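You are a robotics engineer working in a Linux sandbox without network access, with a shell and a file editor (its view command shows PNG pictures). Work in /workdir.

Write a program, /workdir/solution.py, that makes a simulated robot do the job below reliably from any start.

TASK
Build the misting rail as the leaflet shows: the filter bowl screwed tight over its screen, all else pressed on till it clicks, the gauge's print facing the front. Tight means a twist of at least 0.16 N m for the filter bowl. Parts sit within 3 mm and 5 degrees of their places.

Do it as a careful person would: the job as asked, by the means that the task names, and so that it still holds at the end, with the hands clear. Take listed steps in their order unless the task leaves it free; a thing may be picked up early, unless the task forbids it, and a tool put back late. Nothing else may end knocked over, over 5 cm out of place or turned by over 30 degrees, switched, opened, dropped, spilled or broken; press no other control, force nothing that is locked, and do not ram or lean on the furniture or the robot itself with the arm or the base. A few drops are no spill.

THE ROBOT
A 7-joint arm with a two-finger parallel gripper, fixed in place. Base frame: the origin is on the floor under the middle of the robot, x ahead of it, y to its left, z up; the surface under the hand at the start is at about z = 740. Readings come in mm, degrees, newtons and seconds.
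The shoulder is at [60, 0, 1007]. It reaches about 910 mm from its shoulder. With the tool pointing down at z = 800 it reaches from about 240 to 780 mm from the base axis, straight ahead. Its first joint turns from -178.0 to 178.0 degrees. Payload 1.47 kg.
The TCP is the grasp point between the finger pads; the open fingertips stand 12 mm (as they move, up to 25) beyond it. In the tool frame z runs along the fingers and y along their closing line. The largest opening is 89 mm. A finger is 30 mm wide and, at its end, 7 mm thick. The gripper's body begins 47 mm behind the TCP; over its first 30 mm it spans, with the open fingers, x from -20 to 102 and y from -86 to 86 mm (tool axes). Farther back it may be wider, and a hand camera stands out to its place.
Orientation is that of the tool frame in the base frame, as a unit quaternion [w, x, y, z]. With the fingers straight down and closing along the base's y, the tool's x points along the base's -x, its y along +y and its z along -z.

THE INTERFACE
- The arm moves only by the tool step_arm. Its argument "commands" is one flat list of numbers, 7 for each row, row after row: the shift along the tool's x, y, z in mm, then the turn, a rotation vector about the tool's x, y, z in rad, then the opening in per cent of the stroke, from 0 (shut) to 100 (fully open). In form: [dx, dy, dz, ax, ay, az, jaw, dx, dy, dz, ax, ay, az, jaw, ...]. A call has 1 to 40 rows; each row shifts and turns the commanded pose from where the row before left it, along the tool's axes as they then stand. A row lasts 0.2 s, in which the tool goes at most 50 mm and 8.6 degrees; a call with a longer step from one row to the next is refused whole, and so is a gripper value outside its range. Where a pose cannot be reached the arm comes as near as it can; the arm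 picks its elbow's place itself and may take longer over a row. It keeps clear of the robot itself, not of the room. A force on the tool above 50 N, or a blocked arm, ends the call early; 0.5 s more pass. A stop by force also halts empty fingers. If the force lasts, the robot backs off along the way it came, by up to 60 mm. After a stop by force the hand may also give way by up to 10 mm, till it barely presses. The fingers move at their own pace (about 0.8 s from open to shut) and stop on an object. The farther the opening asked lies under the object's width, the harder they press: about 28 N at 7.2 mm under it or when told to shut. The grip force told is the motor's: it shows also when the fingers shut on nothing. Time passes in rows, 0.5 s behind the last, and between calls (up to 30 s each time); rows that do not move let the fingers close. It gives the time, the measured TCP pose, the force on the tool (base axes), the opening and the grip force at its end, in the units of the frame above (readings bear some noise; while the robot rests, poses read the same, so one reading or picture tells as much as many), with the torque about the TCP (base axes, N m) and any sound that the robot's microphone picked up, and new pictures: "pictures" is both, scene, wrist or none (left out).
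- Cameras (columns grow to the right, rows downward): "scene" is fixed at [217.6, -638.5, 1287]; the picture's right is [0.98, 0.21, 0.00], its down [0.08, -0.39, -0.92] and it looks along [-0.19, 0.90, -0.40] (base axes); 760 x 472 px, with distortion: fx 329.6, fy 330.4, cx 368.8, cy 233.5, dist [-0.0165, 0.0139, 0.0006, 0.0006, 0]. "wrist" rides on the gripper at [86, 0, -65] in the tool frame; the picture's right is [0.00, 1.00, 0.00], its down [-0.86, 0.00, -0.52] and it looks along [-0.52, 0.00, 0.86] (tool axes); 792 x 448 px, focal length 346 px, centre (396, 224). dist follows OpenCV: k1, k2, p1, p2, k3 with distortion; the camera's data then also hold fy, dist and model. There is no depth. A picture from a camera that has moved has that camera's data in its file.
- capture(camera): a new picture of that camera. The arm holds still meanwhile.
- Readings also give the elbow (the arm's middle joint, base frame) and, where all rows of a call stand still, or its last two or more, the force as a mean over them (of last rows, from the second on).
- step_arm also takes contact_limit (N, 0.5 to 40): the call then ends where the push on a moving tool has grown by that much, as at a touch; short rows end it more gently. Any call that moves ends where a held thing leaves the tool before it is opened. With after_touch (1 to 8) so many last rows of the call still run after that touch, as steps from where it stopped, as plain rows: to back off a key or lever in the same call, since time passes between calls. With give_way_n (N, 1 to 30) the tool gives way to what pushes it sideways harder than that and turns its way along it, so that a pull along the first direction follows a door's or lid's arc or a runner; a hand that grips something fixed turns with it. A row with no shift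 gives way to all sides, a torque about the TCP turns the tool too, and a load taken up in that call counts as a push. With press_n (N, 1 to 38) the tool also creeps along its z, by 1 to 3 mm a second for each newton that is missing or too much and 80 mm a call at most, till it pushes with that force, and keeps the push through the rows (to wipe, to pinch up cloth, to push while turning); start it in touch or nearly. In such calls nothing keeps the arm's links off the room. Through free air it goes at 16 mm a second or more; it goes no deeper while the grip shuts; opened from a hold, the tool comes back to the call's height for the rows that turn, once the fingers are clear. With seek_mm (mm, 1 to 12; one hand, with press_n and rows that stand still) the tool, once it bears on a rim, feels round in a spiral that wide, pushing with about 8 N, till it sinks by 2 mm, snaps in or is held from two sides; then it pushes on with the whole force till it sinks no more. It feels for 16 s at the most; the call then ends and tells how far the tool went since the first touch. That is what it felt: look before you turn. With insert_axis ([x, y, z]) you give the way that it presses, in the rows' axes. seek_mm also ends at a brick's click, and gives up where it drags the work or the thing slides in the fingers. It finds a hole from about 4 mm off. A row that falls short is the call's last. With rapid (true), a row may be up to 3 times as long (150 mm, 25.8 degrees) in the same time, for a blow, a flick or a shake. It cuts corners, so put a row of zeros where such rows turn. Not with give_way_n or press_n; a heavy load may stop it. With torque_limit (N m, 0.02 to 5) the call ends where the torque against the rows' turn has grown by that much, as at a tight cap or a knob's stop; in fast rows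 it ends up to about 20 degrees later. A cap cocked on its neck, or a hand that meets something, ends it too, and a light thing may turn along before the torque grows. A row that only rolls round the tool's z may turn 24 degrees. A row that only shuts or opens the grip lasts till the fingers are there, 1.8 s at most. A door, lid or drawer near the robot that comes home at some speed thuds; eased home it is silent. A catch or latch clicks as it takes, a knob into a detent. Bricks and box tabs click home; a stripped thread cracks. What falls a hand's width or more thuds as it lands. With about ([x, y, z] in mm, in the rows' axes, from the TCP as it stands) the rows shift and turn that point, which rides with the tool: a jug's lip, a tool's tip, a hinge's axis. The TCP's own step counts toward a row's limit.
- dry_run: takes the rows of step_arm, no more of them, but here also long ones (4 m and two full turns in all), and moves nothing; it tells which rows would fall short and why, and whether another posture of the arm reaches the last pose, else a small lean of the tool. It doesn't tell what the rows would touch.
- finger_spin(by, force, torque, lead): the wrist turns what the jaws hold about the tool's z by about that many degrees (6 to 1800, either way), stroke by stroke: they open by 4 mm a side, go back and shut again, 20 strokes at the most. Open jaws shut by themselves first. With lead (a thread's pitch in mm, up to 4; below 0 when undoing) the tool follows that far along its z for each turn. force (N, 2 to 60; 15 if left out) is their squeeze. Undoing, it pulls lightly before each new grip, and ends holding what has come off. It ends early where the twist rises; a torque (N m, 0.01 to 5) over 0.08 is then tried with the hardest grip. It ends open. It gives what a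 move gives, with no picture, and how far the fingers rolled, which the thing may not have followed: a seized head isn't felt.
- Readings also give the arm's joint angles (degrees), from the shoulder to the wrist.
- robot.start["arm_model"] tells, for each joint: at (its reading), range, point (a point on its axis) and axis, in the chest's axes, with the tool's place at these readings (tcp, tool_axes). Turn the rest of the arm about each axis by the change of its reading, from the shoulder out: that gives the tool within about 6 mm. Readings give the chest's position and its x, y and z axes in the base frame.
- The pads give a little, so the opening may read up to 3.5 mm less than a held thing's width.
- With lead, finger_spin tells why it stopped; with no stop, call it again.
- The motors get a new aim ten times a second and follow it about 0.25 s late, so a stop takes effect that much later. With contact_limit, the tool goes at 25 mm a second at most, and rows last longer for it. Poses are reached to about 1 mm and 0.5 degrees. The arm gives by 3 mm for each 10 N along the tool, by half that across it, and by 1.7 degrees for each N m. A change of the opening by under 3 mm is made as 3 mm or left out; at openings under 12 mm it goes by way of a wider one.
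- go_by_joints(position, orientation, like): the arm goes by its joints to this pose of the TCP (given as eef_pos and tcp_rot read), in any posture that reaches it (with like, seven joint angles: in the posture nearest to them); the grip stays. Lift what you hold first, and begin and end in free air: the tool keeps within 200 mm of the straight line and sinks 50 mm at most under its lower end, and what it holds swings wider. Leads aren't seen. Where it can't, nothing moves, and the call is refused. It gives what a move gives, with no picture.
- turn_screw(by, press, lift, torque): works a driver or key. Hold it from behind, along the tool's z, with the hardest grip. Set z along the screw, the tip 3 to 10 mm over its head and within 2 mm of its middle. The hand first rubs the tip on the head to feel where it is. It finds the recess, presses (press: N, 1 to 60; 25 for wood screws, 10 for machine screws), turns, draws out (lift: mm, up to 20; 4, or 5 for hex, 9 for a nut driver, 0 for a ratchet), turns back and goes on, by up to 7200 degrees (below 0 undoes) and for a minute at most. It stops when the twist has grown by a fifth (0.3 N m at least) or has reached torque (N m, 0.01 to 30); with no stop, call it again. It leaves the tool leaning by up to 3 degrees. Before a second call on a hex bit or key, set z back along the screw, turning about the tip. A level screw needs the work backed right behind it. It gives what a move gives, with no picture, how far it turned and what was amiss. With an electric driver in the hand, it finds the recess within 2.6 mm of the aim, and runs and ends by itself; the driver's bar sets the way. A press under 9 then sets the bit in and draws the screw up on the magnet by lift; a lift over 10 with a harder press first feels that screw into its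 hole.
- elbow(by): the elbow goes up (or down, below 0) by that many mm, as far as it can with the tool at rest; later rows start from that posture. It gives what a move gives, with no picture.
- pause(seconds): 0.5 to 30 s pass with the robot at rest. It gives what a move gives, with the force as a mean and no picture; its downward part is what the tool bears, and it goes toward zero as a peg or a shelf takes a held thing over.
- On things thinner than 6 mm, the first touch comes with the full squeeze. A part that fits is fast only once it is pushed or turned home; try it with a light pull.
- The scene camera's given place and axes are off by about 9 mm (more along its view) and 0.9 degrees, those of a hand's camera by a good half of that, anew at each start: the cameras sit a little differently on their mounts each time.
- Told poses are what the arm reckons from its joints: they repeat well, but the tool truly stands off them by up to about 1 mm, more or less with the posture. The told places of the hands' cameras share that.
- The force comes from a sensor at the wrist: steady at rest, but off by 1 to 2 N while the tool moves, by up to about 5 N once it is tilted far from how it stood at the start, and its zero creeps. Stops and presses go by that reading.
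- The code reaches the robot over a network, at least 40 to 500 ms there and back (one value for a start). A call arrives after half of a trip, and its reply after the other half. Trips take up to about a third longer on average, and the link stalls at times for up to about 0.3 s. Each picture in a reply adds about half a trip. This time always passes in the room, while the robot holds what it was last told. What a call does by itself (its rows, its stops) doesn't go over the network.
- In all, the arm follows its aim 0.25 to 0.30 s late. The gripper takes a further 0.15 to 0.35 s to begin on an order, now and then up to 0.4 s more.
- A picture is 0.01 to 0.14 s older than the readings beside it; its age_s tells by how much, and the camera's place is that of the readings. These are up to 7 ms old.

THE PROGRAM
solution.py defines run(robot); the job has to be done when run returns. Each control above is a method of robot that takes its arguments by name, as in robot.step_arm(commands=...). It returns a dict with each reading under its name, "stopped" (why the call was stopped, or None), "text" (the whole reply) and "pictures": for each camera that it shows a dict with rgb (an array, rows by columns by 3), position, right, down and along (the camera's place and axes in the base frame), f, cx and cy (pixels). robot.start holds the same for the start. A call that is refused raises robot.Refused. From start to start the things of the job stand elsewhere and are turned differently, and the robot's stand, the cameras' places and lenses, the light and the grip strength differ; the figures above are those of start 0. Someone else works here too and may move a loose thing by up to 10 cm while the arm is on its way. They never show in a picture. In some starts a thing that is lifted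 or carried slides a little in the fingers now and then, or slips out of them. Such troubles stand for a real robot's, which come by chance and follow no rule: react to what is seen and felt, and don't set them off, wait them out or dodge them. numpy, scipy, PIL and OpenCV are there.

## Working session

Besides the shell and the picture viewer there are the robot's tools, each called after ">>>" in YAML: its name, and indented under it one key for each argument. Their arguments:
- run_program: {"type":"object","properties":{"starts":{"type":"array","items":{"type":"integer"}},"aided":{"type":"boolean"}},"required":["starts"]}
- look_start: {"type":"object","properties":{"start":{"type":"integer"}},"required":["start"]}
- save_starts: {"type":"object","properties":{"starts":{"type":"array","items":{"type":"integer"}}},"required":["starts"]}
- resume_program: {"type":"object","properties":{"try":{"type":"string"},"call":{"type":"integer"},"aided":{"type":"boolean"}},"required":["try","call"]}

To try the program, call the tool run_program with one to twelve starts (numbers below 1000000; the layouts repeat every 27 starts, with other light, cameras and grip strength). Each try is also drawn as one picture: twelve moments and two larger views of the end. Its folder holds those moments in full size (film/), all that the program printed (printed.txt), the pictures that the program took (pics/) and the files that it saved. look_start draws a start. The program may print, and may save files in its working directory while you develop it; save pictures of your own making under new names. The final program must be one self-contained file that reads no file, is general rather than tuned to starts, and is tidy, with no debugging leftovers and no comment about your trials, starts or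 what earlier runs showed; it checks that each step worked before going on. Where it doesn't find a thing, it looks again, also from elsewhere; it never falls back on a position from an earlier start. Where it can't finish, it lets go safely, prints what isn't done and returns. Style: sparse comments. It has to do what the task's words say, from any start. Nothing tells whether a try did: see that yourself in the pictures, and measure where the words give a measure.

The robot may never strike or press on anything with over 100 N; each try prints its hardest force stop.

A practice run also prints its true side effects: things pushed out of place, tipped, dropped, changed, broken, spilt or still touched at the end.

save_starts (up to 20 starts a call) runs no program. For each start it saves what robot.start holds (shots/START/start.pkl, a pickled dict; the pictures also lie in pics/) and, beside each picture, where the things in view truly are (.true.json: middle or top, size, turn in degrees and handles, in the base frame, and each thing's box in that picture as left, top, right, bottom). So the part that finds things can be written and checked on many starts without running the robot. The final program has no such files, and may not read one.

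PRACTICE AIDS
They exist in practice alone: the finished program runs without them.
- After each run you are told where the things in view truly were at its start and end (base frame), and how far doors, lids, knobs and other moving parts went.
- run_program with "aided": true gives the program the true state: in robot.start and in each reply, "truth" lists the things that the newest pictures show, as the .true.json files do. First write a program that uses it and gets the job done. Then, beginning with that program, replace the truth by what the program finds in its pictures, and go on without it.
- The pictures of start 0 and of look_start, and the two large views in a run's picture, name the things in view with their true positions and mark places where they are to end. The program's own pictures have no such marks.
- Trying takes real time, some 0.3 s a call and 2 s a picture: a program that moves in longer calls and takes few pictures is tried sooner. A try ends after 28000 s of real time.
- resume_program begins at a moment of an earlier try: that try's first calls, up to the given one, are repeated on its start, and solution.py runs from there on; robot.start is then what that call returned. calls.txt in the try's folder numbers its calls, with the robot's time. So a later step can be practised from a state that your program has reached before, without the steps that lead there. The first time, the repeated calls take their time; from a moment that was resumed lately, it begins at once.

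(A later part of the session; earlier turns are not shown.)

```bash
cd /workdir && cat src/2_vision.py
```

```text
# Colours as log brightness, log red/green and log blue/green against the bench: mean, spread.
COLOURS = {
    'red': ((-0.65, 0.88, -0.04), (1.05, 0.42, 0.2)),
    'orange': ((-0.4, 0.6, -0.66), (0.85, 0.2, 0.3)),
    'blue': ((-0.5, -0.41, 0.52), (0.85, 0.26, 0.24)),
    'brass': ((-0.3, 0.17, -0.55), (1.2, 0.22, 0.42)),
    'nozzle tip': ((-0.9, 0.22, -0.8), (1.2, 0.17, 0.45)),
    'wood': ((-0.15, 0.28, -0.45), (0.6, 0.13, 0.2)),
    'dark': ((-1.05, 0.0, 0.0), (0.55, 0.25, 0.25)),
    'light': ((0.3, 0.0, 0.0), (0.33, 0.15, 0.15)),
    'grey': ((-0.55, 0.0, 0.0), (0.4, 0.17, 0.17)),
    'glass': ((-0.15, -0.02, 0.04), (0.45, 0.12, 0.12)),
}


def fingertip(opening):
    """How far the fingertips stand beyond the TCP."""
    return np.sqrt(54.7 ** 2 - (opening / 2 - 9.4) ** 2) - 30.04


def quaternion_frame(q):
    return Rotation.from_quat(np.roll(q, -1)).as_matrix()


class Camera:
    """What is learnt of the wrist camera: its mounting error and how the bench looks in it."""

    def __init__(self):
        self.mount = np.zeros(6)
        self.bench = np.full(3, 128.0)

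    def balance(self, views):
        pixels = np.vstack([v.rgb[:290:4, ::4].reshape(-1, 3) for v in views]) + 8.0
        logs = np.log(pixels)
        centre = np.median(logs, 0)
        for _ in range(8):
            off = logs - centre
            near = (np.abs(off.mean(1)) < 0.3) & (np.ptp(off, axis=1) < 0.08)
            centre = np.median(logs[near], 0) if near.any() else centre
        self.bench = np.exp(centre)


class View:
    """One picture of the wrist camera."""

    def __init__(self, reply, camera):
        picture = reply['pictures']['wrist']
        self.camera, self.rgb = camera, picture['rgb']
        self.told_pos = np.array(picture['position'], float)
        u, _, vt = np.linalg.svd(np.column_stack([picture['right'], picture['down'], picture['along']]))
        self.told_rot = u @ vt
        self.focal, self.centre = picture['f'], np.array([picture['cx'], picture['cy']]) - 0.5
        self.tool_pos, self.tool_rot = np.array(reply['eef_pos'], float), quaternion_frame(reply['tcp_rot'])
        self.opening = reply['gripper_width']
        self.size = np.array(self.rgb.shape[1::-1])
        self.maps = {}

    def from_tool(self):
        """The same picture, with all places told in the tool frame."""
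        view = copy.copy(self)
        view.told_pos, view.told_rot = (self.told_pos - self.tool_pos) @ self.tool_rot, self.tool_rot.T @ self.told_rot
        view.tool_pos, view.tool_rot = np.zeros(3), np.eye(3)
        return view

    def pose(self, mount=None):
        mount = self.camera.mount if mount is None else mount
        return self.told_pos + self.told_rot @ mount[:3], self.told_rot @ turn(mount[3:])

    def project(self, points, mount=None):
        pos, rot = self.pose(mount)
        local = (points - pos) @ rot
        return self.focal * local[..., :2] / np.maximum(local[..., 2:], 1.0) + self.centre

    def rays(self, pixels):
        flat = (pixels - self.centre) / self.focal
        return np.concatenate([flat, np.ones_like(flat[..., :1])], -1) @ self.pose()[1].T

    def scale(self, point):
        """Pixels for each mm at the point."""
        pos, rot = self.pose()
        return self.focal / max((point - pos) @ rot[:, 2], 1.0)

    def shows(self, points, margin=6):
        """Which points are in the picture and not behind a finger."""
        pixels = self.project(points)
        shown = ((pixels > margin) & (pixels < self.size - margin)).all(-1)
        eye = (self.pose()[0] - self.tool_pos) @ self.tool_rot
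        local = (points - self.tool_pos) @ self.tool_rot
        tip = fingertip(self.opening)
        for x in (17, 8, 0, -8, -17):
            share = (eye[0] - x) / np.maximum(eye[0] - local[..., 0], 1e-3)
            y, z = np.abs(eye[1] + share * (local[..., 1] - eye[1])), eye[2] + share * (local[..., 2] - eye[2])
            beside = y - self.opening / 2
            shown &= ~((share < 1) & (z < tip + 3) & (beside > -1.5) & (beside < 11 + 0.45 * (tip - z))
                       & (np.abs(local[..., 1]) > self.opening / 2 + 2.5))
        return shown

    def map(self, name):
        if name not in self.maps:
            self.maps[name] = self.make_map(name).astype(np.float16)
        return self.maps[name]

    def make_map(self, name):
        rgb, bench = self.rgb.astype(np.float32), np.float32(self.camera.bench)
        if name == 'smooth':
            return cv2.GaussianBlur(np.sqrt((rgb + 4) / bench) * 190, (0, 0), 0.7)
        if name == 'tone':
            ratio = (cv2.GaussianBlur(rgb, (0, 0), 0.6) + 8) / bench
            red, green, blue = np.log(ratio).transpose(2, 0, 1)
            return np.dstack([np.log(ratio.mean(2)), red - green, blue - green])
        if name == 'edge':
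            # Edge strength from 0 to 1, as a vector at twice the edge normal's angle.
            dx, dy = (cv2.Sobel(np.float32(self.map('smooth')), -1, *d) / 8 for d in ((1, 0), (0, 1)))
            double = np.dstack([(dx * dx - dy * dy).sum(2), 2 * (dx * dy).sum(2)])
            power = norm(double)[..., None]
            return double / (power + 1e-6) * np.sqrt(power) / (np.sqrt(power) + 7)
        if name == 'thing':
            return cv2.morphologyEx(np.uint8(self.map('odd') > 0.3), cv2.MORPH_CLOSE, np.ones((9, 9)))
        tone = np.float32(self.map('tone'))
        if name == 'plain':
            return norm(tone / np.float32([0.45, 0.1, 0.1])) < 1
        if name == 'speck':
            yellow = cv2.GaussianBlur(tone[..., 1] - tone[..., 2], (0, 0), 1)
            speck = cv2.morphologyEx(yellow, cv2.MORPH_TOPHAT, np.ones((15, 15)))
            return cv2.dilate(np.clip(speck * 5 - 0.2, 0, 1), np.ones((7, 7)))
        # The rest go by the tone against that of the wider surroundings.
        small = np.uint8(np.clip(cv2.resize(tone, None, fx=0.25, fy=0.25) * 70 + 160, 0, 255))
        contrast = tone - (np.float32(cv2.resize(cv2.medianBlur(small, 31), tuple(self.size))) - 159.5) / 70
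        if name == 'tinted':
            return norm(contrast[..., 1:]) > 0.2
        return np.clip(norm(contrast / np.float32([0.6, 0.4, 0.4])) * 1.2 - 0.2, 0, 1)

    def pick(self, image, pixels):
        at = np.clip(np.rint(pixels), 0, self.size - 1).astype(int)
        return np.float32(image[at[..., 1], at[..., 0]])

    def sample(self, name, pixels):
        """A map's values at the pixels, or how like a colour they are."""
        if name not in COLOURS:
            return self.pick(self.map(name), pixels)
        mean, spread = np.float32(COLOURS[name])
        off = (self.sample('tone', pixels) - mean) / spread
        if name in ('dark', 'light'):
            off[..., 0] *= off[..., 0] * mean[0] < 0
        return 1 / (1 + (off * off).sum(-1) ** 2 / 2)

    def interpolate(self, name, grid):
        """A map's values at a grid of places between the pixels."""
        left, top = np.clip(grid.min((0, 1)) - 3, 0, self.size - 2).astype(int)
        right, bottom = np.clip(grid.max((0, 1)) + 4, 2, self.size).astype(int)
        patch, at = np.float32(self.map(name)[top:bottom, left:right]), np.float32(grid - [left, top])
        return cv2.remap(patch, at[..., 0], at[..., 1], cv2.INTER_CUBIC, borderMode=cv2.BORDER_REPLICATE)

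    def normals(self, points, tangents):
        pixels = self.project(points)
        along = unit(self.project(points + 0.1 * tangents) - pixels)
        return pixels, along[:, ::-1] * [-1, 1]

    def edge_support(self, pixels, normals):
        """How strong an edge crosses each normal, from -1 to 1."""
        double = np.column_stack([normals[:, 0] ** 2 - normals[:, 1] ** 2, 2 * normals[:, 0] * normals[:, 1]])
        return (self.sample('edge', pixels) * double).sum(-1)

    def edge_offsets(self, pixels, normals, reach):
        """How far along each normal the likeliest edge lies, and its strength."""
        steps = np.arange(-reach - 1, reach + 1.01, 0.25)
        lines = self.interpolate('smooth', pixels[:, None] + normals[:, None] * steps[:, None])
        slope, steps = norm(lines[:, 4:] - lines[:, :-4]), steps[2:-2]
        peak = (slope[:, 1:-1] >= slope[:, :-2]) & (slope[:, 1:-1] > slope[:, 2:])
        merit = np.minimum(slope[:, 1:-1], 25) * peak * np.exp(-(steps[1:-1] / reach) ** 2)
        best, rows = merit.argmax(1) + 1, np.arange(len(pixels))
        a, b, c = (slope[rows, best + k] for k in (-1, 0, 1))
        offsets = steps[best] + 0.125 * np.clip((a - c) / np.minimum(a - 2 * b + c, -1e-6), -1, 1)
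        return offsets, b * (merit.max(1) > 0)


def unhidden(view, points, screens):
    shown = view.shows(points)
    if screens and len(points):
        eye = view.pose()[0]
        steps = np.arange(4.0, min(norm(eye - points[0]), 220), 6)
        ray = points[:, None] + unit(eye - points)[:, None] * steps[:, None]
        for solid in screens:
            shown &= (solid.distance(ray) > 0.5).all(1)
    return shown


def outline(view, part, screens=(), pixels_apart=3.0):
    """The part's edges that the view shows, in the part's frame, and their share of all."""
    eye = (view.pose()[0] - part.foot) @ part.rot
    spacing = max(pixels_apart / view.scale(part.middle), part.shape.radius / 8)
    points, tangents = part.shape.outline(eye, spacing)
    shown = unhidden(view, part.foot + points @ part.rot.T, screens)
    return points[shown], tangents[shown], shown.mean()


def traced(view, part, points, tangents, slack):
    """For points of a part's outline: the edge support within some pixels, and the foreshortening."""
    world, along = part.foot + points @ part.rot.T, tangents @ part.rot.T
    pixels, normals = view.normals(world, along)
    near = pixels + np.arange(-slack, slack + 1)[:, None, None] * normals
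    stretch = norm(view.project(world + along) - pixels) / view.scale(part.middle)
    return view.edge_support(near, normals).max(0), stretch


def match(view, part, reach, screens=()):
    """How well the part fits the picture (0 to 1) at the best shift within reach, and that shift."""
    points, tangents, share = outline(view, part, screens)
    if share < 0.45 or len(points) < 8:
        return None, np.zeros(2)
    pixels, normals = view.normals(part.foot + points @ part.rot.T, tangents @ part.rot.T)
    patches = []
    for colour, spots, area in part.shape.patches((view.pose()[0] - part.foot) @ part.rot):
        spots = part.foot + spots @ part.rot.T
        shown = unhidden(view, spots, screens)
        if shown.any():
            weight = area[shown] / np.sqrt(area[shown].sum())
            patches.append((colour, view.project(spots[shown]), weight))
    total = sum(weight.sum() for _, _, weight in patches) + 1e-6

    # Every side of the part has to find its edges.
    sides = np.maximum((pixels - pixels.mean(0)) @ heading(np.arange(0.0, 360.0, 60.0))[:, :2].T, 0) + 1e-3
    sides /= sides.sum(0)

    # A nozzle's ends look much alike but for its brass tip.
    tip = part.foot + (part.shape.length - 1) * part.axis
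    pointed = 'nozzle' in part.kind and part.axis @ unit(view.pose()[0] - tip) > -0.3

    def merit(shifts):
        edges = view.edge_support(pixels + shifts[:, None], normals)
        edges = 0.7 * edges.mean(1) + 0.3 * (edges @ sides).min(1)
        colours = sum(view.sample(c, at + shifts[:, None]) @ weight for c, at, weight in patches) / total
        brass = 0.8 + 0.4 * view.sample('nozzle tip', view.project(tip) + shifts) if pointed else 1
        return np.sqrt(np.maximum(edges, 1e-3) * np.maximum(colours, 1e-3)) * brass

    best, reach = np.zeros(2), reach * view.scale(part.middle)
    step = max(1.0, reach / 7)
    while True:
        line = np.arange(-round(reach / step), round(reach / step) + 1) * step
        shifts = best + np.stack(np.meshgrid(line, line), -1).reshape(-1, 2)
        merits = merit(shifts)
        best = shifts[merits.argmax()]
        if step <= 1:
            return float(merits.max()), best
        reach, step = step, max(1.0, step / 3)


def slid(view, part, shift, ways=np.eye(3)[:2]):
    """The part moved by a shift in the picture; it goes along two ways, by default on its level."""
    slope = view.project(part.middle + ways) - view.project(part.middle)
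    damping = (0.12 * view.scale(part.middle)) ** 2 * np.eye(2)
    return part.nudged(np.linalg.solve(slope @ slope.T + damping, slope @ shift) @ ways)


def fit(views, model, spread, reaches, screens=()):
    """Fits the edges of model(x) = (parts, camera mount) to the views; x is about 0 +- spread."""
    spread = np.array(spread, float)
    x = np.zeros(len(spread))
    for reach in reaches:
        parts, mount = model(x)
        varied = [model(x + step) for step in 0.01 * np.eye(len(x))]
        slopes, offsets, weights = [], [], []
        for view, (i, part) in itertools.product(views, enumerate(parts)):
            points, tangents, _ = outline(view, part, screens, 2.0)
            if len(points) < 5:
                continue
            world = part.foot + points @ part.rot.T
            normals = view.normals(world, tangents @ part.rot.T)[1]
            pixels = view.project(world, mount)
            offset, strength = view.edge_offsets(pixels, normals, reach)
            moved = [view.project(p[i].foot + points @ p[i].rot.T, m) for p, m in varied]
            slopes.append(((np.array(moved) - pixels) * normals).sum(2).T / 0.01)
            offsets.append(offset)
            weights.append(np.clip((strength - 3) / 12, 0, 1))
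        if not slopes:
            break
        slopes, offsets, weights = np.vstack(slopes), np.concatenate(offsets), np.concatenate(weights)
        prior, step = 4 / spread ** 2, np.zeros(len(x))
        for _ in range(5):
            robust = weights / (1 + ((offsets - slopes @ step) * 3 / reach) ** 2)
            step = np.linalg.solve(slopes.T @ (slopes * robust[:, None]) + np.diag(prior),
                                   slopes.T @ (robust * offsets) - prior * x)
        x += step
    return x


def settle(views, part, reaches, screens=()):
    """Refines the place and heading of a part that is at rest."""
    def model(x):
        return [part.nudged([x[0], x[1], 0.0], x[2] * UP)], None
    spin = 15 if abs(part.axis[2]) < 0.9 else 1e-3
    return model(fit(views, model, (6, 6, spin), reaches, screens))[0][0]
```

```bash
cd /workdir && cat src/3_finding.py
```

```text
# How steeply a part's axis rises when it has tipped over onto two of its rims.
TIPPED = {'valve wheel': 27.0, 'pressure gauge': 36.0, 'orange nozzle': -44.0, 'blue nozzle': -44.0}


class Ground:
    """Views merged into maps of a level plane."""

    CELL, REACH = 3.0, 960.0

    def __init__(self, views, height, screens=()):
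        line = np.arange(-self.REACH, self.REACH, self.CELL)
        self.points = np.stack([*np.meshgrid(line, line, indexing='ij'), np.full((len(line),) * 2, height)], -1)
        flat = self.points.reshape(-1, 3)
        inside = np.flatnonzero((norm(flat[:, :2]) < self.REACH) & (norm(flat[:, :2]) > 240))
        self.lookups, count = [], np.zeros(len(flat))
        for view in views:
            pixels = view.project(flat[inside])
            near = ((pixels > 0) & (pixels < view.size)).all(1) & (norm(flat[inside] - view.pose()[0]) < 800)
            cells, pixels = inside[near], pixels[near]
            shown = view.shows(flat[cells]) & (view.pick(silhouette(view, screens), pixels) == 0)
            self.lookups.append((view, np.int32(cells[shown]), np.int16(np.rint(pixels[shown]))))
            count[cells[shown]] += 1
        self.count = count.reshape(self.points.shape[:2])

    def merged(self, name):
        total = np.zeros(self.count.size, np.float32)
        for view, cells, pixels in self.lookups:
            total[cells] += view.sample(name, pixels)
        return total.reshape(self.count.shape) / np.maximum(self.count, 1)

    def blobs(self, level, size, least, most):
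        """The middles of the strongest blobs of about that size."""
        spread = size / self.CELL / 3
        response = cv2.GaussianBlur(level, (0, 0), spread) - cv2.GaussianBlur(level, (0, 0), 2.5 * spread)
        peaks = (response == ndimage.maximum_filter(response, 5)) & (response > least)
        return self.points[peaks][np.argsort(-response[peaks])[:most]]


def silhouette(view, blocks):
    mask = np.zeros(view.size[::-1], np.uint8)
    pos, rot = view.pose()
    for block in blocks:
        corners = block.corners()
        points = np.vstack([np.linspace(a, b, 6) for a, b in itertools.combinations(corners, 2)])
        points = points[(points - pos) @ rot[:, 2] > 30]
        if len(points) > 2:
            cv2.fillConvexPoly(mask, cv2.convexHull(np.int32(view.project(points))), 1)
    return mask


def agreement(views, leaflet):
    """How well the views agree on what is printed on the leaflet's face (0 to 1)."""
    across, up = np.meshgrid(np.arange(-200.0, 200.0, 4.0), np.arange(10.0, 290.0, 4.0))
    points = leaflet.origin + np.stack([across, 0 * up, up], -1) @ leaflet.rot.T
    prints = []
    for view in views:
        grey = view.sample('smooth', view.project(points)).mean(2)
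        detail = np.tanh((cv2.GaussianBlur(grey, (0, 0), 1.5) - cv2.GaussianBlur(grey, (0, 0), 5)) / 4)
        prints.append((detail * view.shows(points)).ravel())
    prints, pairs = np.array(prints), np.triu_indices(len(views), 1)
    product, power = prints @ prints.T, (prints * prints) @ (prints != 0).T
    return product[pairs].sum() / (np.sqrt(power * power.T)[pairs].sum() + 1e-6)


def find_leaflets(views):
    """The standing leaflets, from printed features that two views share."""
    sift, features, points = cv2.SIFT_create(contrastThreshold=0.02), [], [np.zeros((0, 3))]
    for view in views:
        keys, codes = sift.detectAndCompute(np.uint8(np.clip(view.map('smooth').mean(2), 0, 255)), None)
        if len(keys) > 2:
            features.append((view.pose()[0], unit(view.rays(np.array([k.pt for k in keys]))), codes))
    for (a, rays_a, codes_a), (b, rays_b, codes_b) in itertools.combinations(features, 2):
        if not 60 < norm(a - b) < 330:
            continue
        pairs = np.array([(m.queryIdx, m.trainIdx) for m, n in cv2.BFMatcher().knnMatch(codes_a, codes_b, k=2)
                          if m.distance < 0.75 * n.distance], int).reshape(-1, 2)
        ray_a, ray_b = rays_a[pairs[:, 0]], rays_b[pairs[:, 1]]
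        across = np.cross(ray_a, ray_b)
        square = (across * across).sum(1) + 1e-9
        on_a = a + ray_a * ((np.cross(b - a, ray_b) * across).sum(1) / square)[:, None]
        on_b = b + ray_b * ((np.cross(b - a, ray_a) * across).sum(1) / square)[:, None]
        points.append((on_a + on_b)[(norm(on_a - on_b) < 8) & (square > 0.02)] / 2)
    points = np.vstack(points)
    points = points[(points[:, 2] > BENCH + 10) & (points[:, 2] < BENCH + 280) & (norm(points[:, :2]) < 1250)]
    points = np.unique(np.round(points / 8), axis=0) * 8

    leaflets, xs, ys = [], np.arange(-1300, 1300, 20), np.arange(200, 1300, 4)
    while len(points) > 25 and len(leaflets) < 3:
        best = (0,)
        for yaw in range(0, 360, 2):
            rot = turn(yaw * UP) @ turn([-27.0, 0.0, 0.0])
            local = (points - BENCH * UP) @ rot
            votes = np.histogram2d(local[:, 0], local[:, 1], (xs, ys))[0]
            votes = cv2.boxFilter(votes, -1, (5, 21), normalize=False, borderType=cv2.BORDER_CONSTANT)
            i, j = np.unravel_index(votes.argmax(), votes.shape)
            if votes[i, j] > best[0]:
                on = (abs(local[:, 0] - xs[i] - 10) < 215) & (abs(local[:, 1] - ys[j] - 2) < 12)
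                best = votes[i, j], rot, local, on
        if best[0] < 25:
            break
        _, rot, local, on = best
        slope = np.polyfit(local[on, 0], local[on, 1], 1)[0]
        rot = turn(np.degrees(slope) / rot[2, 2] * UP) @ rot
        local = (points - BENCH * UP) @ rot
        left, right = np.percentile(local[on, 0], (0.5, 99.5))
        half = 210 + max(420 - (right - left), 0) / 2
        face = np.median(local[on, 1])
        origin = BENCH * UP + rot @ [(left + right) / 2, face, -face * rot[2, 1] / rot[2, 2]]
        leaflet = Block(origin, rot, (-half, -3, 0), (half, 12, 300))
        stand = Block(origin, turn(bearing(rot[:, 0]) * UP), (-half, 50, 0), (half, 195, 100))
        large = np.ptp(points[on, 2]) > 70 and right - left > 150
        if large and agreement(views, leaflet) > (0.55 if leaflets else 0.3):
            leaflets.append((leaflet, stand))
        points = points[leaflet.distance(points) > 40]
    return [block for pair in leaflets for block in pair]


def find_rail(views, leaflets):
    """The manifold, roughly: a dark head with a row of brass specks."""
    ground = Ground(views, RAIL_TOP + 7, leaflets)
    heads = ground.blobs(ground.merged('odd') * ground.merged('dark'), 26, 0.02, 80)
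    yaws, along = np.arange(0.0, 360.0, 1.5), np.array(STATIONS[1:]) - STATIONS[0]
    spots = heads[:, None, None] + heading(yaws)[:, None] * np.r_[along, along - 21][:, None]
    # Till the camera's mounting is known, each picture may be off by some pixels.
    shifts = [(np.zeros(2), 1.0)] + [(4 * way[:2], 0.85) for way in heading(np.arange(0.0, 360.0, 60.0))]
    total, count = np.zeros((len(heads), len(yaws), 6)), 0.5
    for view in views:
        shown, pixels = view.shows(spots), view.project(spots)
        specks = np.array([weight * shown * view.sample('speck', pixels + shift) for shift, weight in shifts])
        rows = specks[..., :6] - specks[..., 6:]
        total += np.take_along_axis(rows, rows.sum(-1, keepdims=True).argmax(0)[None], 0)[0]
        count += shown[..., :6]
    merit = np.sqrt((total / count).clip(0)).mean(-1) ** 2
    if merit.max(initial=0) < 0.2:
        return None
    head, yaw = np.unravel_index(merit.argmax(), merit.shape)
    return Rail(*(heads[head] - STATIONS[0] * heading(yaws[yaw]))[:2], yaws[yaw])


def sightings(view, parts, reach):
    """Where a row of parts shows: index, pixel and merit. Neighbours look alike, so a long shift has to suit all."""
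    def near(offset):
        found = [(i, *match(view, part.nudged(offset), min(reach, 10))) for i, part in enumerate(parts)]
        return [(i, view.project(parts[i].middle + offset) + shift, merit)
                for i, merit, shift in found if merit and merit > 0.3]

    offsets = [slid(view, part, match(view, part, reach)[1]).foot - part.foot for part in parts if reach > 10]
    return max(map(near, [0.0] + offsets), key=lambda found: sum(merit for _, _, merit in found))


def align_rail(views, rail, marks, reach, calibrate=False):
    """Refines the manifold's pose from the parts that stand on it, and the camera's mounting if asked."""
    camera, marks = views[0].camera, [mark.within(rail.origin, rail.rot) for mark in marks]
    spread = np.array([8, 8, 3] + ([6, 6, 6, 0.8, 0.8, 0.8] if calibrate else []))
    pose, mount, before, x = rail.pose, camera.mount, camera.mount, np.zeros(len(spread))

    def model(x):
        origin, rot = np.array([*(pose[:2] + x[:2]), RAIL_TOP]), turn((pose[2] + x[2]) * UP)
        return [mark.carried(origin, rot) for mark in marks], mount + (x[3:] if calibrate else 0)

    def errors(x):
        parts, eye = model(x)
        return np.concatenate([merit * (view.project(parts[i].middle, eye) - pixel)
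                               for view, i, pixel, merit in sights] + [0.3 * x / spread])

    for search in (reach, 4):
        sights = [(view, *found) for view in views for found in sightings(view, model(0 * x)[0], search)]
        askew = norm(mount[:3]) > 32 or norm(mount[3:]) > 3
        if askew or len(sights) < len(spread) or len({sight[1] for sight in sights}) < 3:
            camera.mount = before
            return None
        x = least_squares(errors, 0 * x, loss='soft_l1', f_scale=3.0).x
        x = least_squares(errors, x, loss='cauchy', f_scale=0.7).x
        pose, mount = pose + x[:3], model(x)[1]
        camera.mount = mount
    x = fit(views, model, spread, (3, 2, 1.5))
    camera.mount = model(x)[1]
    return Rail(*(pose + x[:3]))


def nearest_views(views, part, screens):
    points = np.linspace(part.foot, part.foot + part.axis * part.shape.length, 4) + 4 * UP
    ranked = sorted(views, key=lambda view: norm(view.pose()[0] - part.middle))
    return list(itertools.islice((v for v in ranked if v.shows(points, 20).all()
                                  and unhidden(v, points, screens).mean() > 0.7), 4))


def rate(views, part, screens=(), slack=1.5):
    merits = [match(view, part, slack, screens)[0] for view in views]
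    merits = [merit for merit in merits if merit is not None]
    return np.mean(merits) if merits else 0.0


def rests(kind, spot, unusual):
    """The ways in which a part may rest on a spot; the kit comes in the usual ones."""
    upright, level = [UP], list(heading(np.arange(0.0, 360.0, 10 if 'riser' in kind else 20)))
    if unusual:
        overturned = [-UP] if SHAPES[kind].radius > 15 else []
        tipped = [turn(TIPPED[kind] * np.cross(axis, UP)) @ axis for axis in level if kind in TIPPED]
        axes = upright + level + overturned + tipped
    else:
        axes = level if 'nozzle' in kind else upright + level if 'bowl' in kind else [] if 'riser' in kind else upright
    return [resting(kind, spot, axis, spot[2]) for axis in axes]


def propped(views, part, seen_in):
    """The part lifted and tilted, as where it lies on something, while it looks the same in one of the views."""
    ray = unit(seen_in.pose()[0] - part.middle)
    across = unit(np.cross(part.axis, ray))
    guesses = [part.nudged(lift * ray / ray[2], tilt * across)
               for lift in (0, 6, 12, 20, 28, 36) for tilt in (-40, -24, -12, 0, 12, 24, 40)]
    start = max(guesses, key=lambda guess: rate(views, guess, slack=3))

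    def model(x):
        return [start.nudged(x[:3], x[3:])], None
    return model(fit(views, model, (5, 5, 5, 10, 10, 10), (5, 4, 3, 2)))[0][0]


def right_way_round(views, part):
    """A lying bowl as it is or end for end about its collar, which only its faint clear wall tells apart."""
    def wall(bowl):
        support = []
        for view in views:
            points, tangents, _ = outline(view, bowl)
            side = (points[:, 2] > bowl.shape.clear_from + 2) & (np.abs(tangents[:, 2]) > 0.9)
            if side.sum() > 3:
                support.append(traced(view, bowl, points[side], tangents[side], 2)[0].mean())
        return np.mean(support) if support else 0.0

    if 'bowl' not in part.kind or abs(part.axis[2]) > 0.1:
        return part
    other = part.nudged((part.shape.clear_from - part.shape.length) * part.axis, 180 * UP)
    return settle(views, other, (3, 2)) if wall(other) > wall(part) + 0.1 else part


def best_rest(views, poses, reach, screens, anyhow=False):
    """The pose that fits the views best once it is shifted and refined, and its merit."""
    tries = []
    for view, pose in itertools.product(views[:2], poses):
        merit, shift = match(view, pose, reach)
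        if merit and merit > 0.22:
            tries.append((merit, slid(view, pose, shift), view))
    tries = sorted(tries, key=lambda t: -t[0])[:12]
    likeliest = sorted((part for _, part, _ in tries), key=lambda part: -rate(views, part, slack=2.5))[:3]
    likeliest += [part.nudged(0.0, 180 * UP) for part in likeliest[:1] if abs(part.axis[2]) < 0.1]
    found = [right_way_round(views, settle(views, part, (4, 3, 2))) for part in likeliest]
    rated = [(rate(views, part, screens), part) for part in found]
    if anyhow and len(views) > 1:
        for part in (propped(views, part, view) for merit, part, view in tries[:4] if merit > 0.36):
            if part.lowest > BENCH - 5:
                doubt = 0.05 if gap_to(part, screens) < 3 else 0.2
                rated.append((rate(views, part, screens) - doubt, part.nudged(max(BENCH - part.lowest, 0) * UP)))
    return max(rated, key=lambda f: f[0], default=(0.0, None))


def find_strip(views, blocks):
    ground = Ground(views, PEG_FOOT, blocks)
    wood = cv2.morphologyEx(np.uint8(ground.merged('wood') > 0.3), cv2.MORPH_CLOSE, np.ones((7, 7)))
    labels, count = ndimage.label(cv2.morphologyEx(wood, cv2.MORPH_OPEN, np.ones((3, 3))))
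    strips = []
    for label in range(1, count + 1):
        centre, (long, wide), yaw = cv2.minAreaRect(np.float32(ground.points[labels == label, :2]))
        if abs(max(long, wide) - 182) < 22 and abs(min(long, wide) - 52) < 16:
            strips.append(Strip(centre, yaw + 90 * (wide > long)))
    return min(strips, key=lambda strip: norm(strip.board.origin), default=None)


def lone_spots(views, blocks, unusual):
    """Where something small and without colour may lie."""
    ground, spots = Ground(views, BENCH + 12, blocks), []
    tinted, wood = (0 * ground.count, ground.merged('wood')) if unusual else (ground.merged('tinted'), 0)
    plain = np.maximum(ground.merged('plain'), wood)
    for spot in ground.blobs(ground.merged('odd') * (1 - wood) * (ground.count >= min(2, len(views))), 22, 0.06, 60):
        away = norm(ground.points - spot)
        around = (away > 30) & (away < 55) & (ground.count > 0)
        if around.any() and plain[around].mean() > 0.5 and tinted[away < 10].mean() < 0.5:
            spots.append(spot)
    return spots


def find_parts(views, kinds, centre, radius, blocks, known, pegs, unusual=False, spots=None):
    """Candidates (merit, part) of these kinds that stand apart from what is known, on likely spots or given ones."""
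    screens, whole = blocks + known, Ground(views, BENCH + 12)
    risers = [resting(kind, peg, UP, PEG_FOOT) for peg in pegs for kind in kinds if 'riser' in kind]
    found = [best_rest(nearest_views(views, riser, screens), [riser], 12, screens) for riser in risers]

    @functools.cache
    def likely(colour):
        blobs = whole.blobs(whole.merged(colour), 22, 0.06, 30) if colour else lone_spots(views, blocks, unusual)
        return [blob - 12 * UP for blob in blobs]

    for kind in kinds:
        colour = next((c for c in ('red', 'orange', 'blue') if c in SHAPES[kind].colours), None)
        for spot in spots or likely(colour):
            above = spot + (21 if unusual else 12) * UP
            if norm(spot - centre) > radius or any(solid.distance(above) < 4 for solid in screens):
                continue
            if poses := rests(kind, spot, unusual):
                nearest = nearest_views(views, poses[0], screens)
                found.append(best_rest(nearest, poses, 6 + 0.35 * SHAPES[kind].length, screens, unusual))
    return [(merit, part) for merit, part in found
            if part and all(solid.distance(part.middle) > 2 for solid in screens)]


class Clutter:
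    """Whatever else stands about: the space, up from the bench, that no view shows to be empty."""

    CELL, REACH, LEVELS = 8.0, 1000.0, 15

    def __init__(self, views, known):
        line = np.arange(-self.REACH, self.REACH, self.CELL)
        cells = np.stack([*np.meshgrid(line, line, indexing='ij'), np.full((len(line),) * 2, BENCH)], -1)
        standing = (norm(cells[..., :2]) > 400) & (norm(cells[..., :2]) < self.REACH - 50)
        filled = np.zeros((*standing.shape, self.LEVELS + 3), bool)
        for level in range(1, self.LEVELS):
            points = cells[standing] + level * self.CELL * UP
            odd, count = np.zeros(len(points)), np.zeros(len(points))
            for view in views:
                shown = np.flatnonzero(view.shows(points) & (norm(points - view.pose()[0]) < 800))
                odd[shown] += view.sample('thing', view.project(points[shown]))
                count[shown] += 1
            solid = (odd >= 3) & (odd > 0.85 * count)
            solid[solid] = np.min([thing.distance(points[solid]) for thing in known], 0) > 16
            filled[standing, level:level + 3] |= solid[:, None]
            standing[standing.copy()] = solid
            standing = ndimage.binary_dilation(standing, np.ones((3, 3)))
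        self.field = ndimage.distance_transform_edt(~filled) * self.CELL - self.CELL / 2

    def distance(self, points):
        at = (points - [-self.REACH, -self.REACH, BENCH]) / self.CELL
        inside = np.clip(at, 0, np.array(self.field.shape) - 1)
        field = ndimage.map_coordinates(self.field, inside.reshape(-1, 3).T, order=1)
        return np.hypot(field.reshape(points.shape[:-1]).clip(0), norm(at - inside) * self.CELL)


def read_dial(views, gauge, roughly_known=False):
    """The gauge turned so that its x runs along the print: roughly by the needle, finely by the scale's ticks."""
    angles = np.arange(0.0, 360.0, 0.5)
    needle, ticks = np.zeros(len(angles)), np.zeros(len(angles))
    for view in views:
        def ring(radii):
            points = gauge.foot + (radii[:, None, None] * heading(angles) + 30 * UP) @ gauge.rot.T
            return view.interpolate('tone', view.project(points)).mean(0)
        needle += ring(np.arange(4.0, 11.5, 0.5))[:, 1]
        ticks -= ring(np.arange(13.8, 16.3, 0.4))[:, 0]
    needle = ndimage.gaussian_filter1d(needle - np.median(needle), 4, mode='wrap')
    ticks = ndimage.gaussian_filter1d(ticks, 2, mode='wrap') - ndimage.gaussian_filter1d(ticks, 16, mode='wrap')
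    if needle.max() < 0.08 and not roughly_known:
        raise Trouble("the gauge's print cannot be made out")
    rough = angles[needle.argmax()] - 225 if needle.max() >= 0.08 else 0.0
    scale = sum(np.roll(ticks, round(-2 * tick)) for tick in np.arange(-45, 226, 22.5))
    near = np.abs(wrap(angles - rough)) < 11
    return Part(gauge.kind, gauge.foot, gauge.rot @ turn(angles[near][scale[near].argmax()] * UP))


def sight(view, part, reach, screens):
    """The part near its expected place in a close view, and how well it fits there."""
    if abs(part.axis[2]) > 0.9:
        poses = [part] + [part.nudged(0.0, 180 * part.rot[:, 0])] * ('bowl' in part.kind)
    else:
        poses = [part.nudged(0.0, spin * UP) for spin in (0, -12, 12, -25, 25, 180, 168, 192)]
    return best_rest([view], poses, reach, screens)


def sight_held(views, held):
    """The part in the fingers, given and told in the tool frame.

    A picture tells little along the line of sight, so the part is only moved across it
    unless it has plainly slid or tipped.
    """
    views, closing = [view.from_tool() for view in views], np.array([0.0, 1.0, 0.0])
    ray = unit(held.middle - views[0].pose()[0])
    ways = np.array([closing, np.cross(closing, ray), ray])

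    def refined(start, spread):
        def moved(x):
            return start.nudged(x[:3] @ ways, x[3] * closing)
        return moved(fit(views, lambda x: ([moved(x)], None), spread, (2.5, 2, 1.5)))

    def edges(guess):
        return np.hstack([traced(view, guess, *outline(view, guess)[:2], 1) for view in views])

    def worth(guess):
        # A pose that hides its faint edges matches well, so the length of edge that it accounts for counts more.
        change = np.abs([*ways @ (guess.middle - held.middle), norm(turn_between(held.rot, guess.rot))])
        merit = 0.3 * rate(views, guess) + 0.7 * np.dot(*edges(guess)) / whole
        return merit - change @ [0.02, 0.005, 0.008, 0.09 / held.shape.length]

    def shifted(start, reach):
        return max((slid(view, start, match(view, start, reach)[1], ways[:2]) for view in views), key=worth)

    whole = edges(held)[1].sum() + 1
    steady = refined(shifted(held, 2), (1, 1, 1e-3, 1e-3))
    slips = [shifted(held.nudged(depth * ray, tip * closing), 10)
             for depth in (-4, 0, 4, 8) for tip in (-36, -24, -12, 0, 12, 24, 36)]
    slipped = max((refined(guess, (1, 1, 1, 2)) for guess in sorted(slips, key=worth)[-3:]), key=worth)
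    best = slipped if worth(slipped) > worth(steady) + 0.05 else steady
    return best if rate(views, best) > 0.33 else held
```

```bash
cd /workdir && cat src/4_arm.py src/5_grasps.py
```

```text
CAMERA_AT = np.array([86.0, 0.0, -65.0])
STROKE = 88.8
# How far the first joint may turn towards the mast behind the arm.
MAST = 104.0


def tool_frame(yaw, lean=0.0):
    """Fingers down with the camera on the side of yaw; lean swings the fingers to that side."""
    return np.column_stack([heading(yaw), heading(yaw - 90), -UP]) @ turn([0.0, lean, 0.0])


def hand_spheres(opening, width=None):
    """Spheres (x, y, z, radius) around the hand, while it goes from an opening to a width."""
    tip, half = fingertip(opening if width is None else width), opening / 2
    spheres = [(-44, 0, -108, 29), (92, 0, -81, 31), (55, 0, -110, 20), (0, 0, -72, 31), (0, 0, -195, 54)]
    for side in (-1, 1):
        spheres += [(x, side * (half + y), tip, 0) for x in (-15, 15) for y in (0, 7)]
        spheres += [(x, side * (half + 3.5), tip - 3.5, 3.5) for x in (-11.5, -4, 4, 11.5)]
        spheres += [(x * (15.5 - r), side * (half + r), tip - back, r)
                    for back, r in ((11, 4.5), (21, 6), (33, 7.5)) for x in (-1, 0, 1)]
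        spheres += [(x, side * (half + 13), tip - 49, 13) for x in (-5, 5)]
        spheres += [(0, side * (44 + 0.27 * opening), tip - 70, 22), (0, side * 28, -72, 31),
                    (0, side * 22, -108, 38), (0, side * 12, -150, 47)]
    return np.array(spheres, float)


class Kinematics:
    """The arm's model, for many postures at once."""

    def __init__(self, start):
        model, chest = start['arm_model'], np.array(start['chest position'])
        self.zero, self.limits = np.array(model['at']), np.array(model['range'])
        self.points, self.axes = np.array(model['point']) + chest, unit(np.array(model['axis']))
        self.tcp, self.tool = np.array(model['tcp']) + chest, np.array(model['tool_axes']).T
        self.shoulder = self.points[1]

    def forward(self, joints):
        """The tool's place and frame, and each joint's place and axis."""
        rot, shift = np.tile(np.eye(3), (len(joints), 1, 1)), np.zeros((len(joints), 3))
        points, axes = [], []
        for angle, point, axis in zip(np.radians(joints - self.zero).T, self.points, self.axes):
            points.append(rot @ point + shift)
            axes.append(rot @ axis)
            cross = np.cross(np.eye(3), axis)
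            angle = angle[:, None, None]
            rot = rot @ (np.eye(3) + np.sin(angle) * cross + (1 - np.cos(angle)) * (cross @ cross))
            shift = points[-1] - rot @ point
        return rot @ self.tcp + shift, rot @ self.tool, np.stack(points, 1), np.stack(axes, 1)

    def natural(self, pos, rot):
        """Elbow-up postures from which to look for these poses."""
        joints = np.tile([0.0, 15, 0, 95, 0, 70, 0], (len(pos), 1))
        around = bearing(pos - 200 * rot[:, :, 2] - self.shoulder)
        joints[:, 0], joints[:, 2] = np.minimum(around, MAST), np.maximum(around - MAST, 0)
        left = self.forward(joints)[1].transpose(0, 2, 1) @ rot
        joints[:, 6] = np.degrees(np.arctan2(left[:, 1, 0] - left[:, 0, 1], left[:, 0, 0] + left[:, 1, 1]))
        return joints

    def solve(self, pos, rot, near=None):
        """Postures for the poses, and what each costs in comfort (inf if out of reach)."""
        joints = self.natural(pos, rot) if near is None else np.array(np.broadcast_to(near, (len(pos), 7)))
        solved, busy = np.zeros(len(pos), bool), np.arange(len(pos))
        for _ in range(30):
            if not len(busy):
                break
            at, facing, points, axes = self.forward(joints[busy])
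            error = np.hstack([(pos[busy] - at) / 300,
                               Rotation.from_matrix(rot[busy] @ facing.transpose(0, 2, 1)).as_rotvec()])
            slope = np.concatenate([np.cross(axes, at[:, None] - points) / 300, axes], 2)
            slope[joints[busy, 0] >= MAST, 0] = 0
            step = (slope @ np.linalg.solve(slope.transpose(0, 2, 1) @ slope + 5e-4 * np.eye(6),
                                            error[..., None]))[..., 0]
            step *= np.minimum(1, 0.35 / np.maximum(np.abs(step).max(1), 1e-9))[:, None]
            joints[busy] = np.clip(joints[busy] + np.degrees(step), *self.limits.T)
            joints[:, 0] = np.minimum(joints[:, 0], MAST)
            done = norm(error) < 5e-4
            solved[busy[done]] = True
            busy = busy[~done]
        wrist = self.forward(joints)[2][:, 5] - self.shoulder
        room = np.minimum(joints - self.limits[:, 0], self.limits[:, 1] - joints).min(1)
        solved &= (room > 6) & (norm(wrist) < 645) & (norm(wrist[:, :2]) > 140)
        solved &= (norm((pos - self.shoulder)[:, :2]) > 220) & (joints[:, 5] < 117)
        cost = (np.maximum(30 - room, 0) / 12 + np.maximum(norm(wrist) - 615, 0) / 20
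                + (joints[:, 4] / 75) ** 2 + (joints[:, 2] / 60) ** 2 + np.maximum(joints[:, 5] - 100, 0) / 10)
        return joints, np.where(solved, cost, np.inf)

    def spheres(self, joints, hand):
        """Centres and radii of spheres around the forearm, the wrist and the hand."""
        pos, rot, points, axes = self.forward(joints)
        wrist, across = points[:, 5], axes[:, 5]
        back = axes[:, 4] * np.sign(((points[:, 3] - wrist) * axes[:, 4]).sum(1))[:, None]
        links = [(wrist + side * across, 48) for side in (-70, -25, 25, 70)]
        links += [(wrist + up * back + side * across, 52) for up in (70, 140) for side in (-45, 45)]
        links += [(wrist + 230 * back, 65), (points[:, 3], 80), (pos - 247 * rot[:, :, 2], 54)]
        centres = np.concatenate([placed(hand, pos, rot), np.stack([at for at, _ in links], 1)], 1)
        return centres, np.r_[hand[:, 3], [radius for _, radius in links]]

    def gaps(self, joints, hand, solids):
        """The least gap from the arm and the given hand spheres to the solids and the bench."""
        centres, radii = self.spheres(joints, hand)
        return np.minimum(clearance(centres, radii, solids), (centres[..., 2] - radii).min(1) - BENCH)

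    def reach_down(self, height):
        """How far from the shoulder the tool can point straight down at this height."""
        radii = np.arange(500.0, 800.0, 2.0)
        pos = [*self.shoulder[:2], height] + radii[:, None] * heading(0.0)
        return radii[np.isfinite(self.solve(pos, np.tile(tool_frame(0.0), (len(pos), 1, 1)))[1])].max()

    def radius(self, points):
        return norm((points - self.shoulder)[..., :2])


class Arm:
    """Moves the robot and keeps its latest readings; held is the gripped part in the tool frame."""

    def __init__(self, robot):
        self.robot, self.kin, self.camera = robot, Kinematics(robot.start), Camera()
        self.held, self.held_width, self.clicks = None, 0.0, 0
        self.note(robot.start)
        self.jaw = min(100.0, 100 * self.opening / STROKE)

    def note(self, reply):
        self.pos, self.rot = np.array(reply['eef_pos'], float), quaternion_frame(reply['tcp_rot'])
        self.joints, self.opening = np.array(reply['joint angles'], float), reply['gripper_width']
        self.force = np.array(reply.get('mean force', reply['ft_force']), float)
        self.clicks += any(word in str(reply.get('heard')) for word in ('snap', 'click'))
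        if self.held and self.opening < self.held_width - 6:
            kind, self.held = self.held.kind, None
            raise Trouble(f'the {kind} left the fingers', self.pos)
        return reply

    def call(self, control, **arguments):
        try:
            return self.note(getattr(self.robot, control)(**arguments))
        except self.robot.Refused as refusal:
            raise Trouble(f'{control} was refused: {refusal}') from None

    def check(self, reply):
        if reply['stopped']:
            self.rest()
            raise Trouble(reply['stopped'])

    def send(self, rows, **options):
        return self.call('step_arm', commands=[float(value) for row in rows for value in (*row, self.jaw)], **options)

    def rest(self, rows=2, **options):
        return self.send(np.zeros((rows, 6)), **options)

    def look(self):
        return View(self.rest(pictures='wrist'), self.camera)

    def open(self, opening):
        self.held, self.jaw = None, float(np.clip(100 * opening / STROKE, 0, 100))
        if abs(opening - self.opening) > 1.5:
            self.rest(1)
            self.rest()

    def shut(self):
        self.open(0.0)

    def rows_to(self, pos, rot, stride):
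        shift, spin = pos - self.pos, turn_between(self.rot, rot)
        count = int(min(36, max(norm(shift) / stride, norm(spin) / 6) + 1))
        return [(*(shift @ self.rot @ turn(spin * i / count) / count), *np.radians(spin / count))
                for i in range(count)]

    def glide(self, pos, rot=None, stride=15.0):
        """Goes straight to the pose through free air."""
        rows = self.rows_to(pos, self.rot if rot is None else rot, stride)
        self.check(self.send(rows + [np.zeros(6)] * 3))

    def home_in(self, pos, rot):
        """Glides to the pose and takes out what error is left."""
        for _ in range(3):
            self.glide(pos, rot)
            if norm(pos - self.pos) < 0.3:
                break

    def feel(self, pos, limit=4.0, stride=4.0):
        """Goes towards pos and stops at a touch; tells whether there was one."""
        reply = self.send(self.rows_to(pos, self.rot, stride), contact_limit=limit)
        self.rest()
        return bool(reply['stopped'])

    def nudge(self, shift):
        self.send([(*(shift @ self.rot), 0, 0, 0), np.zeros(6), np.zeros(6)])

    def hemmed_in(self, way, zero):
        """Whether something stops the tool within a few mm when it goes that way."""
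        for steps in range(1, 4):
            self.nudge(1.2 * way)
            stopped = (zero - self.force) @ way > 2
            if stopped:
                break
        self.nudge(-1.2 * steps * way)
        return stopped

    def bear(self, force, zero, until=lambda: False):
        """Goes up or down, giving way sideways, till the tool bears down with that force."""
        for _ in range(25):
            push = self.force - zero
            if until() or (abs(push[2] - force) < 1.2 and norm(push[:2]) < 2.5):
                break
            self.nudge(np.clip([0.35, 0.35, 0.8] * (push - force * UP), (-2.5, -2.5, -3), (2.5, 2.5, 10)))

    def spheres(self):
        hand = hand_spheres(self.opening)
        return np.vstack([hand, part_spheres(self.held)]) if self.held else hand

    def raised(self, joints):
        """Postures above this one, some of them drawn in as well."""
        pos, rot = self.kin.forward(joints[None])[:2]
        inward = -heading(bearing(pos[0] - self.kin.shoulder))
        moves = np.array([up * UP + back * inward for up, back in
                          ((40, 0), (90, 0), (160, 0), (50, 50), (110, 70), (190, 110), (290, 180), (290, 40))])
        found, cost = self.kin.solve(pos + moves, np.repeat(rot, len(moves), 0), joints)
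        return list(found[np.isfinite(cost)])

    def route(self, goal, solids):
        """Postures to pass so that turning the joints evenly keeps clear of everything."""
        spheres, stops = self.spheres(), [self.joints, goal]
        ends = self.kin.forward(np.array(stops))[0]
        end_gaps = self.kin.gaps(np.array(stops), spheres, solids)
        firsts, lasts = self.raised(self.joints), self.raised(goal)
        stops += firsts + lasts

        @functools.cache
        def is_clear(first, last, widening):
            """The gap asked for widens with the distance from the route's ends."""
            a, b = stops[first], stops[last]
            path = np.linspace(a, b, int(np.abs((b - a) * [2, 2, 1, 2, 1, 1, 0.6]).max() / 2) + 3)
            away = norm(self.kin.forward(path)[0][:, None] - ends)
            needed = (np.minimum(0.6 * end_gaps, end_gaps - 1) + widening * away).min(1)
            return (self.kin.gaps(path, spheres, solids) >= np.minimum(needed, 10 + 40 * widening)).all()

        outs = [()] + [(i,) for i in range(2, 2 + len(firsts))]
        ins = [()] + [(i,) for i in range(2 + len(firsts), len(stops))]
        ways = [(0, *a, *b, 1) for a in outs for b in ins]
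        ways.sort(key=lambda way: sum(10 + norm(stops[i] - stops[j]) for i, j in zip(way, way[1:])))
        for widening, way in itertools.product((0.3, 0.1), ways):
            if all(is_clear(*leg, widening) for leg in zip(way, way[1:])):
                return [stops[i] for i in way[1:]]
        raise Trouble('no clear way for the arm')

    def stages(self, start, goal, halvings=3):
        """The postures on the way to the goal, in halves where the tool would stray far from a line."""
        joints = np.linspace(start, goal, 15)
        path = self.kin.forward(joints)[0]
        stray = norm(path - np.linspace(path[0], path[-1], 15)).max()
        if halvings and (stray > 120 or path[:, 2].min() < min(path[0, 2], path[-1, 2]) - 25):
            return self.stages(start, joints[7], halvings - 1) + self.stages(joints[7], goal, halvings - 1)
        return [joints]

    def swing(self, goal):
        for joints in self.stages(self.joints, goal):
            path, rots = self.kin.forward(joints)[:2]
            orientation = np.roll(Rotation.from_matrix(rots[-1]).as_quat(), 1)
            try:
                self.check(self.note(self.robot.go_by_joints(
                    position=path[-1].tolist(), orientation=orientation.tolist(), like=joints[-1].tolist())))
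            except self.robot.Refused:
                for pos, rot in zip(path[2::2], rots[2::2]):
                    self.glide(pos, rot, stride=30)
            if norm(self.pos - path[-1]) > 20:
                raise Trouble('the arm fell short')

    def travel(self, goal, solids):
        for stop in self.route(goal, solids):
            self.swing(stop)

    def viewpoints(self, target, distance, solids):
        """Postures from which the camera sees the target, their comfort costs and their tool frames."""
        rots = np.array([tool_frame(yaw, lean) for yaw in range(0, 360, 15) for lean in (-20, 0, 20, 40, 60)])
        sight = rots @ turn([0.0, -24.0, 0.0])[:, 2]
        pos = target - distance * sight - rots @ CAMERA_AT
        joints, cost = self.kin.solve(pos, rots)
        cost[self.kin.gaps(joints, self.spheres(), solids) < 20] = np.inf
        line = target - sight[:, None] * np.arange(50, distance, 10.0)[:, None]
        cost += 3 * (clearance(line, np.full(line.shape[1], 14.0), solids) < 0)
        good = np.isfinite(cost)
        return joints[good], cost[good], rots[good], sight[good]


ROLLS = turn(np.arange(0.0, 360.0, 10.0)[:, None] * UP)
SPARE = 12.0
LIFT = 45.0


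class Hold:
    """A way to have a part in the fingers; part is given in the tool frame."""

    def __init__(self, part, width, cost=0.0):
        self.part, self.width, self.cost = part, width, cost
        self.skew = abs(part.axis[1]) > 0.3
        self.lean = np.degrees(np.arctan2(part.axis[0], -part.axis[2]))

    def tool_pose(self, part, roll):
        rot = part.rot @ roll @ self.part.rot.T
        return part.foot - rot @ self.part.foot, rot


@functools.cache
def holds(kind, far=False):
    """For each lean the firmest hold, and shallower ones that keep the fingers off the bench.

    far adds holds at the very fingertips, for a part at the edge of the arm's reach.
    """
    shape = SHAPES[kind]
    width, low, high = shape.grip
    tip, found = fingertip(width), []
    corners = np.array([[-15, 0, tip], [15, 0, tip]])
    spots = np.array([(x, 0, tip - depth) for x in range(-14, 15) for depth in range(-20, 28)])
    for lean in range(-180, 180, 15):
        rot = turn([0.0, 180.0 - lean, 0.0])
        axis, side = rot[:, 2], rot[:, 0] * np.sign(rot[2, 0])
        feet = spots - axis * (low + high) / 2
        line = feet[:, None] + np.linspace(low, high, 21)[:, None] * axis
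        inside = np.minimum(15 - np.abs(line[..., 0]), np.minimum(tip - line[..., 2], line[..., 2] - tip + 34))
        contact = np.clip(inside / 4, 0, 1).mean(1) * (high - low)
        cost = 12 / np.maximum(contact, 0.1) + norm(spots - [0, 0, tip - 10]) / 20
        top = feet[:, 2] + min(z * axis[2] - r * abs(axis[0]) for r, z in shape.profile)
        cost[(top < -38) | (contact < 4)] = np.inf
        along, across = ((corners - feet[:, None]) @ direction for direction in (axis, side))
        past_end = -along.min(1) if axis[2] < 0 else along.max(1) - shape.length
        past_side = across.max(1) - shape.radius
        picks = set()
        for end_room, side_room, outward in itertools.product((-99, 2.5), (-99, 2.5, 6), (0, 0.12 * far, 0.25 * far)):
            allowed = np.where((past_end <= -end_room) & (past_side <= -side_room), cost, np.inf)
            if np.isfinite(allowed.min()):
                picks.add(np.argmin(allowed - outward * spots[:, 2]))
        found += [Hold(Part(kind, feet[i], rot), width, cost[i]) for i in sorted(picks)]
    return found + ([] if 'riser' in kind else skew_holds(kind))


def skew_holds(kind):
    """Holds across the ends or corners of a lying part, good only to fetch it nearer."""
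    shape, found = SHAPES[kind], []
    for lean, skew in itertools.product(range(-45, 61, 15), np.arange(22.5, 360, 22.5)):
        level, up = turn([0.0, -lean, 0.0])[:, 0], -turn([0.0, -lean, 0.0])[:, 2]
        along, across, _ = heading(skew)
        axis = along * level + [0, across, 0]
        width = shape.length * abs(across) + 2 * shape.radius * abs(along)
        corner = np.array([-15 * np.sign(lean), 0, fingertip(min(width, 2 * shape.radius))])
        rise = min(shape.radius - 2.5, 12)
        reach = np.clip(rise / np.tan(np.radians(max(abs(lean), 1))), 0, 30) - rise * np.tan(np.radians(abs(lean)))
        middle = corner + rise * up + np.sign(lean) * reach / 2 * level
        if skew != 180:
            part = Part(kind, middle - axis * shape.length / 2, np.column_stack([np.cross(up, axis), up, axis]))
            found.append(Hold(part, width, 5 if abs(along) < 0.1 or abs(across) < 0.5 else 7))
    return found


def touch_hold(kind, lean, x, cost, spin=0.0):
    """The shut fingers on a point, which meets their end x mm from its middle."""
    return Hold(Part(kind, [x, 0, fingertip(0)], turn([0.0, 180.0 - lean, 0.0]) @ turn(spin * UP)), 0.0, cost)


def way_out(rot):
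    """The most upward direction in which open fingers slide off a part."""
    closing = rot[..., 1]
    return unit(UP - closing * closing[..., 2:])


def crowding(gap, blocked):
    return np.where(gap > 1, 4 * (np.maximum(14 - gap, 0) / 12) ** 2, blocked)


def grasp_costs(kin, part, ways, obstacles, rolls=ROLLS):
    """For each hold and roll about the part's axis: a cost, and the posture just above the grasp.

    obstacles are pairs of a solid and the cost of being blocked by it.
    """
    poses = [hold.tool_pose(part, rolls) for hold in ways]
    hands = [hand_spheres(hold.width + SPARE, hold.width) for hold in ways]
    centres, radii = np.concatenate([placed(hand, *pose) for hand, pose in zip(hands, poses)]), hands[0][:, 3]
    pos, rot = (np.concatenate(column) for column in zip(*poses))
    floor = (centres[..., 2] - radii - np.minimum(radii / 4, 8)).min(1) - BENCH
    sideways = np.repeat([0.03 if hold.skew else 0.5 for hold in ways], len(rolls))
    left = np.flatnonzero((floor > 1.5) & (np.abs(rot[:, 2, 1]) < sideways))
    cost, above = np.full(len(pos), np.inf), np.zeros((len(pos), 7))
    joints, cost[left] = kin.solve(pos[left], rot[left])
    joints, left = joints[np.isfinite(cost[left])], left[np.isfinite(cost[left])]
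    if len(left):
        out = way_out(rot[left])
        above[left], strain = kin.solve(pos[left] + LIFT * out, rot[left], joints)
        cost[left] = np.maximum(cost[left], strain)
        links, link_radii = kin.spheres(joints, hands[0][:0])
        cost[left[(links[..., 2] - link_radii).min(1) < BENCH + 10]] = np.inf
        for solid, blocked in obstacles:
            gaps = [clearance(centres[left] + rise * out[:, None], radii, [solid], 14)
                    for rise in np.linspace(0, LIFT, 4)]
            cost[left] += crowding(np.min([*gaps, clearance(links, link_radii + 6, [solid], 14)], 0), blocked)
    return cost.reshape(len(ways), -1), above.reshape(len(ways), -1, 7)


def fitting_cost(hold):
    """What counts against fitting a part in this hold; the bowl is screwed on straight from above."""
    if hold.skew or abs(hold.lean) > (3 if 'bowl' in hold.part.kind else 100):
        return np.inf
    return abs(hold.lean) / 45 + 3 * (hold.lean < -25) + 6 * (hold.lean < -50)
```

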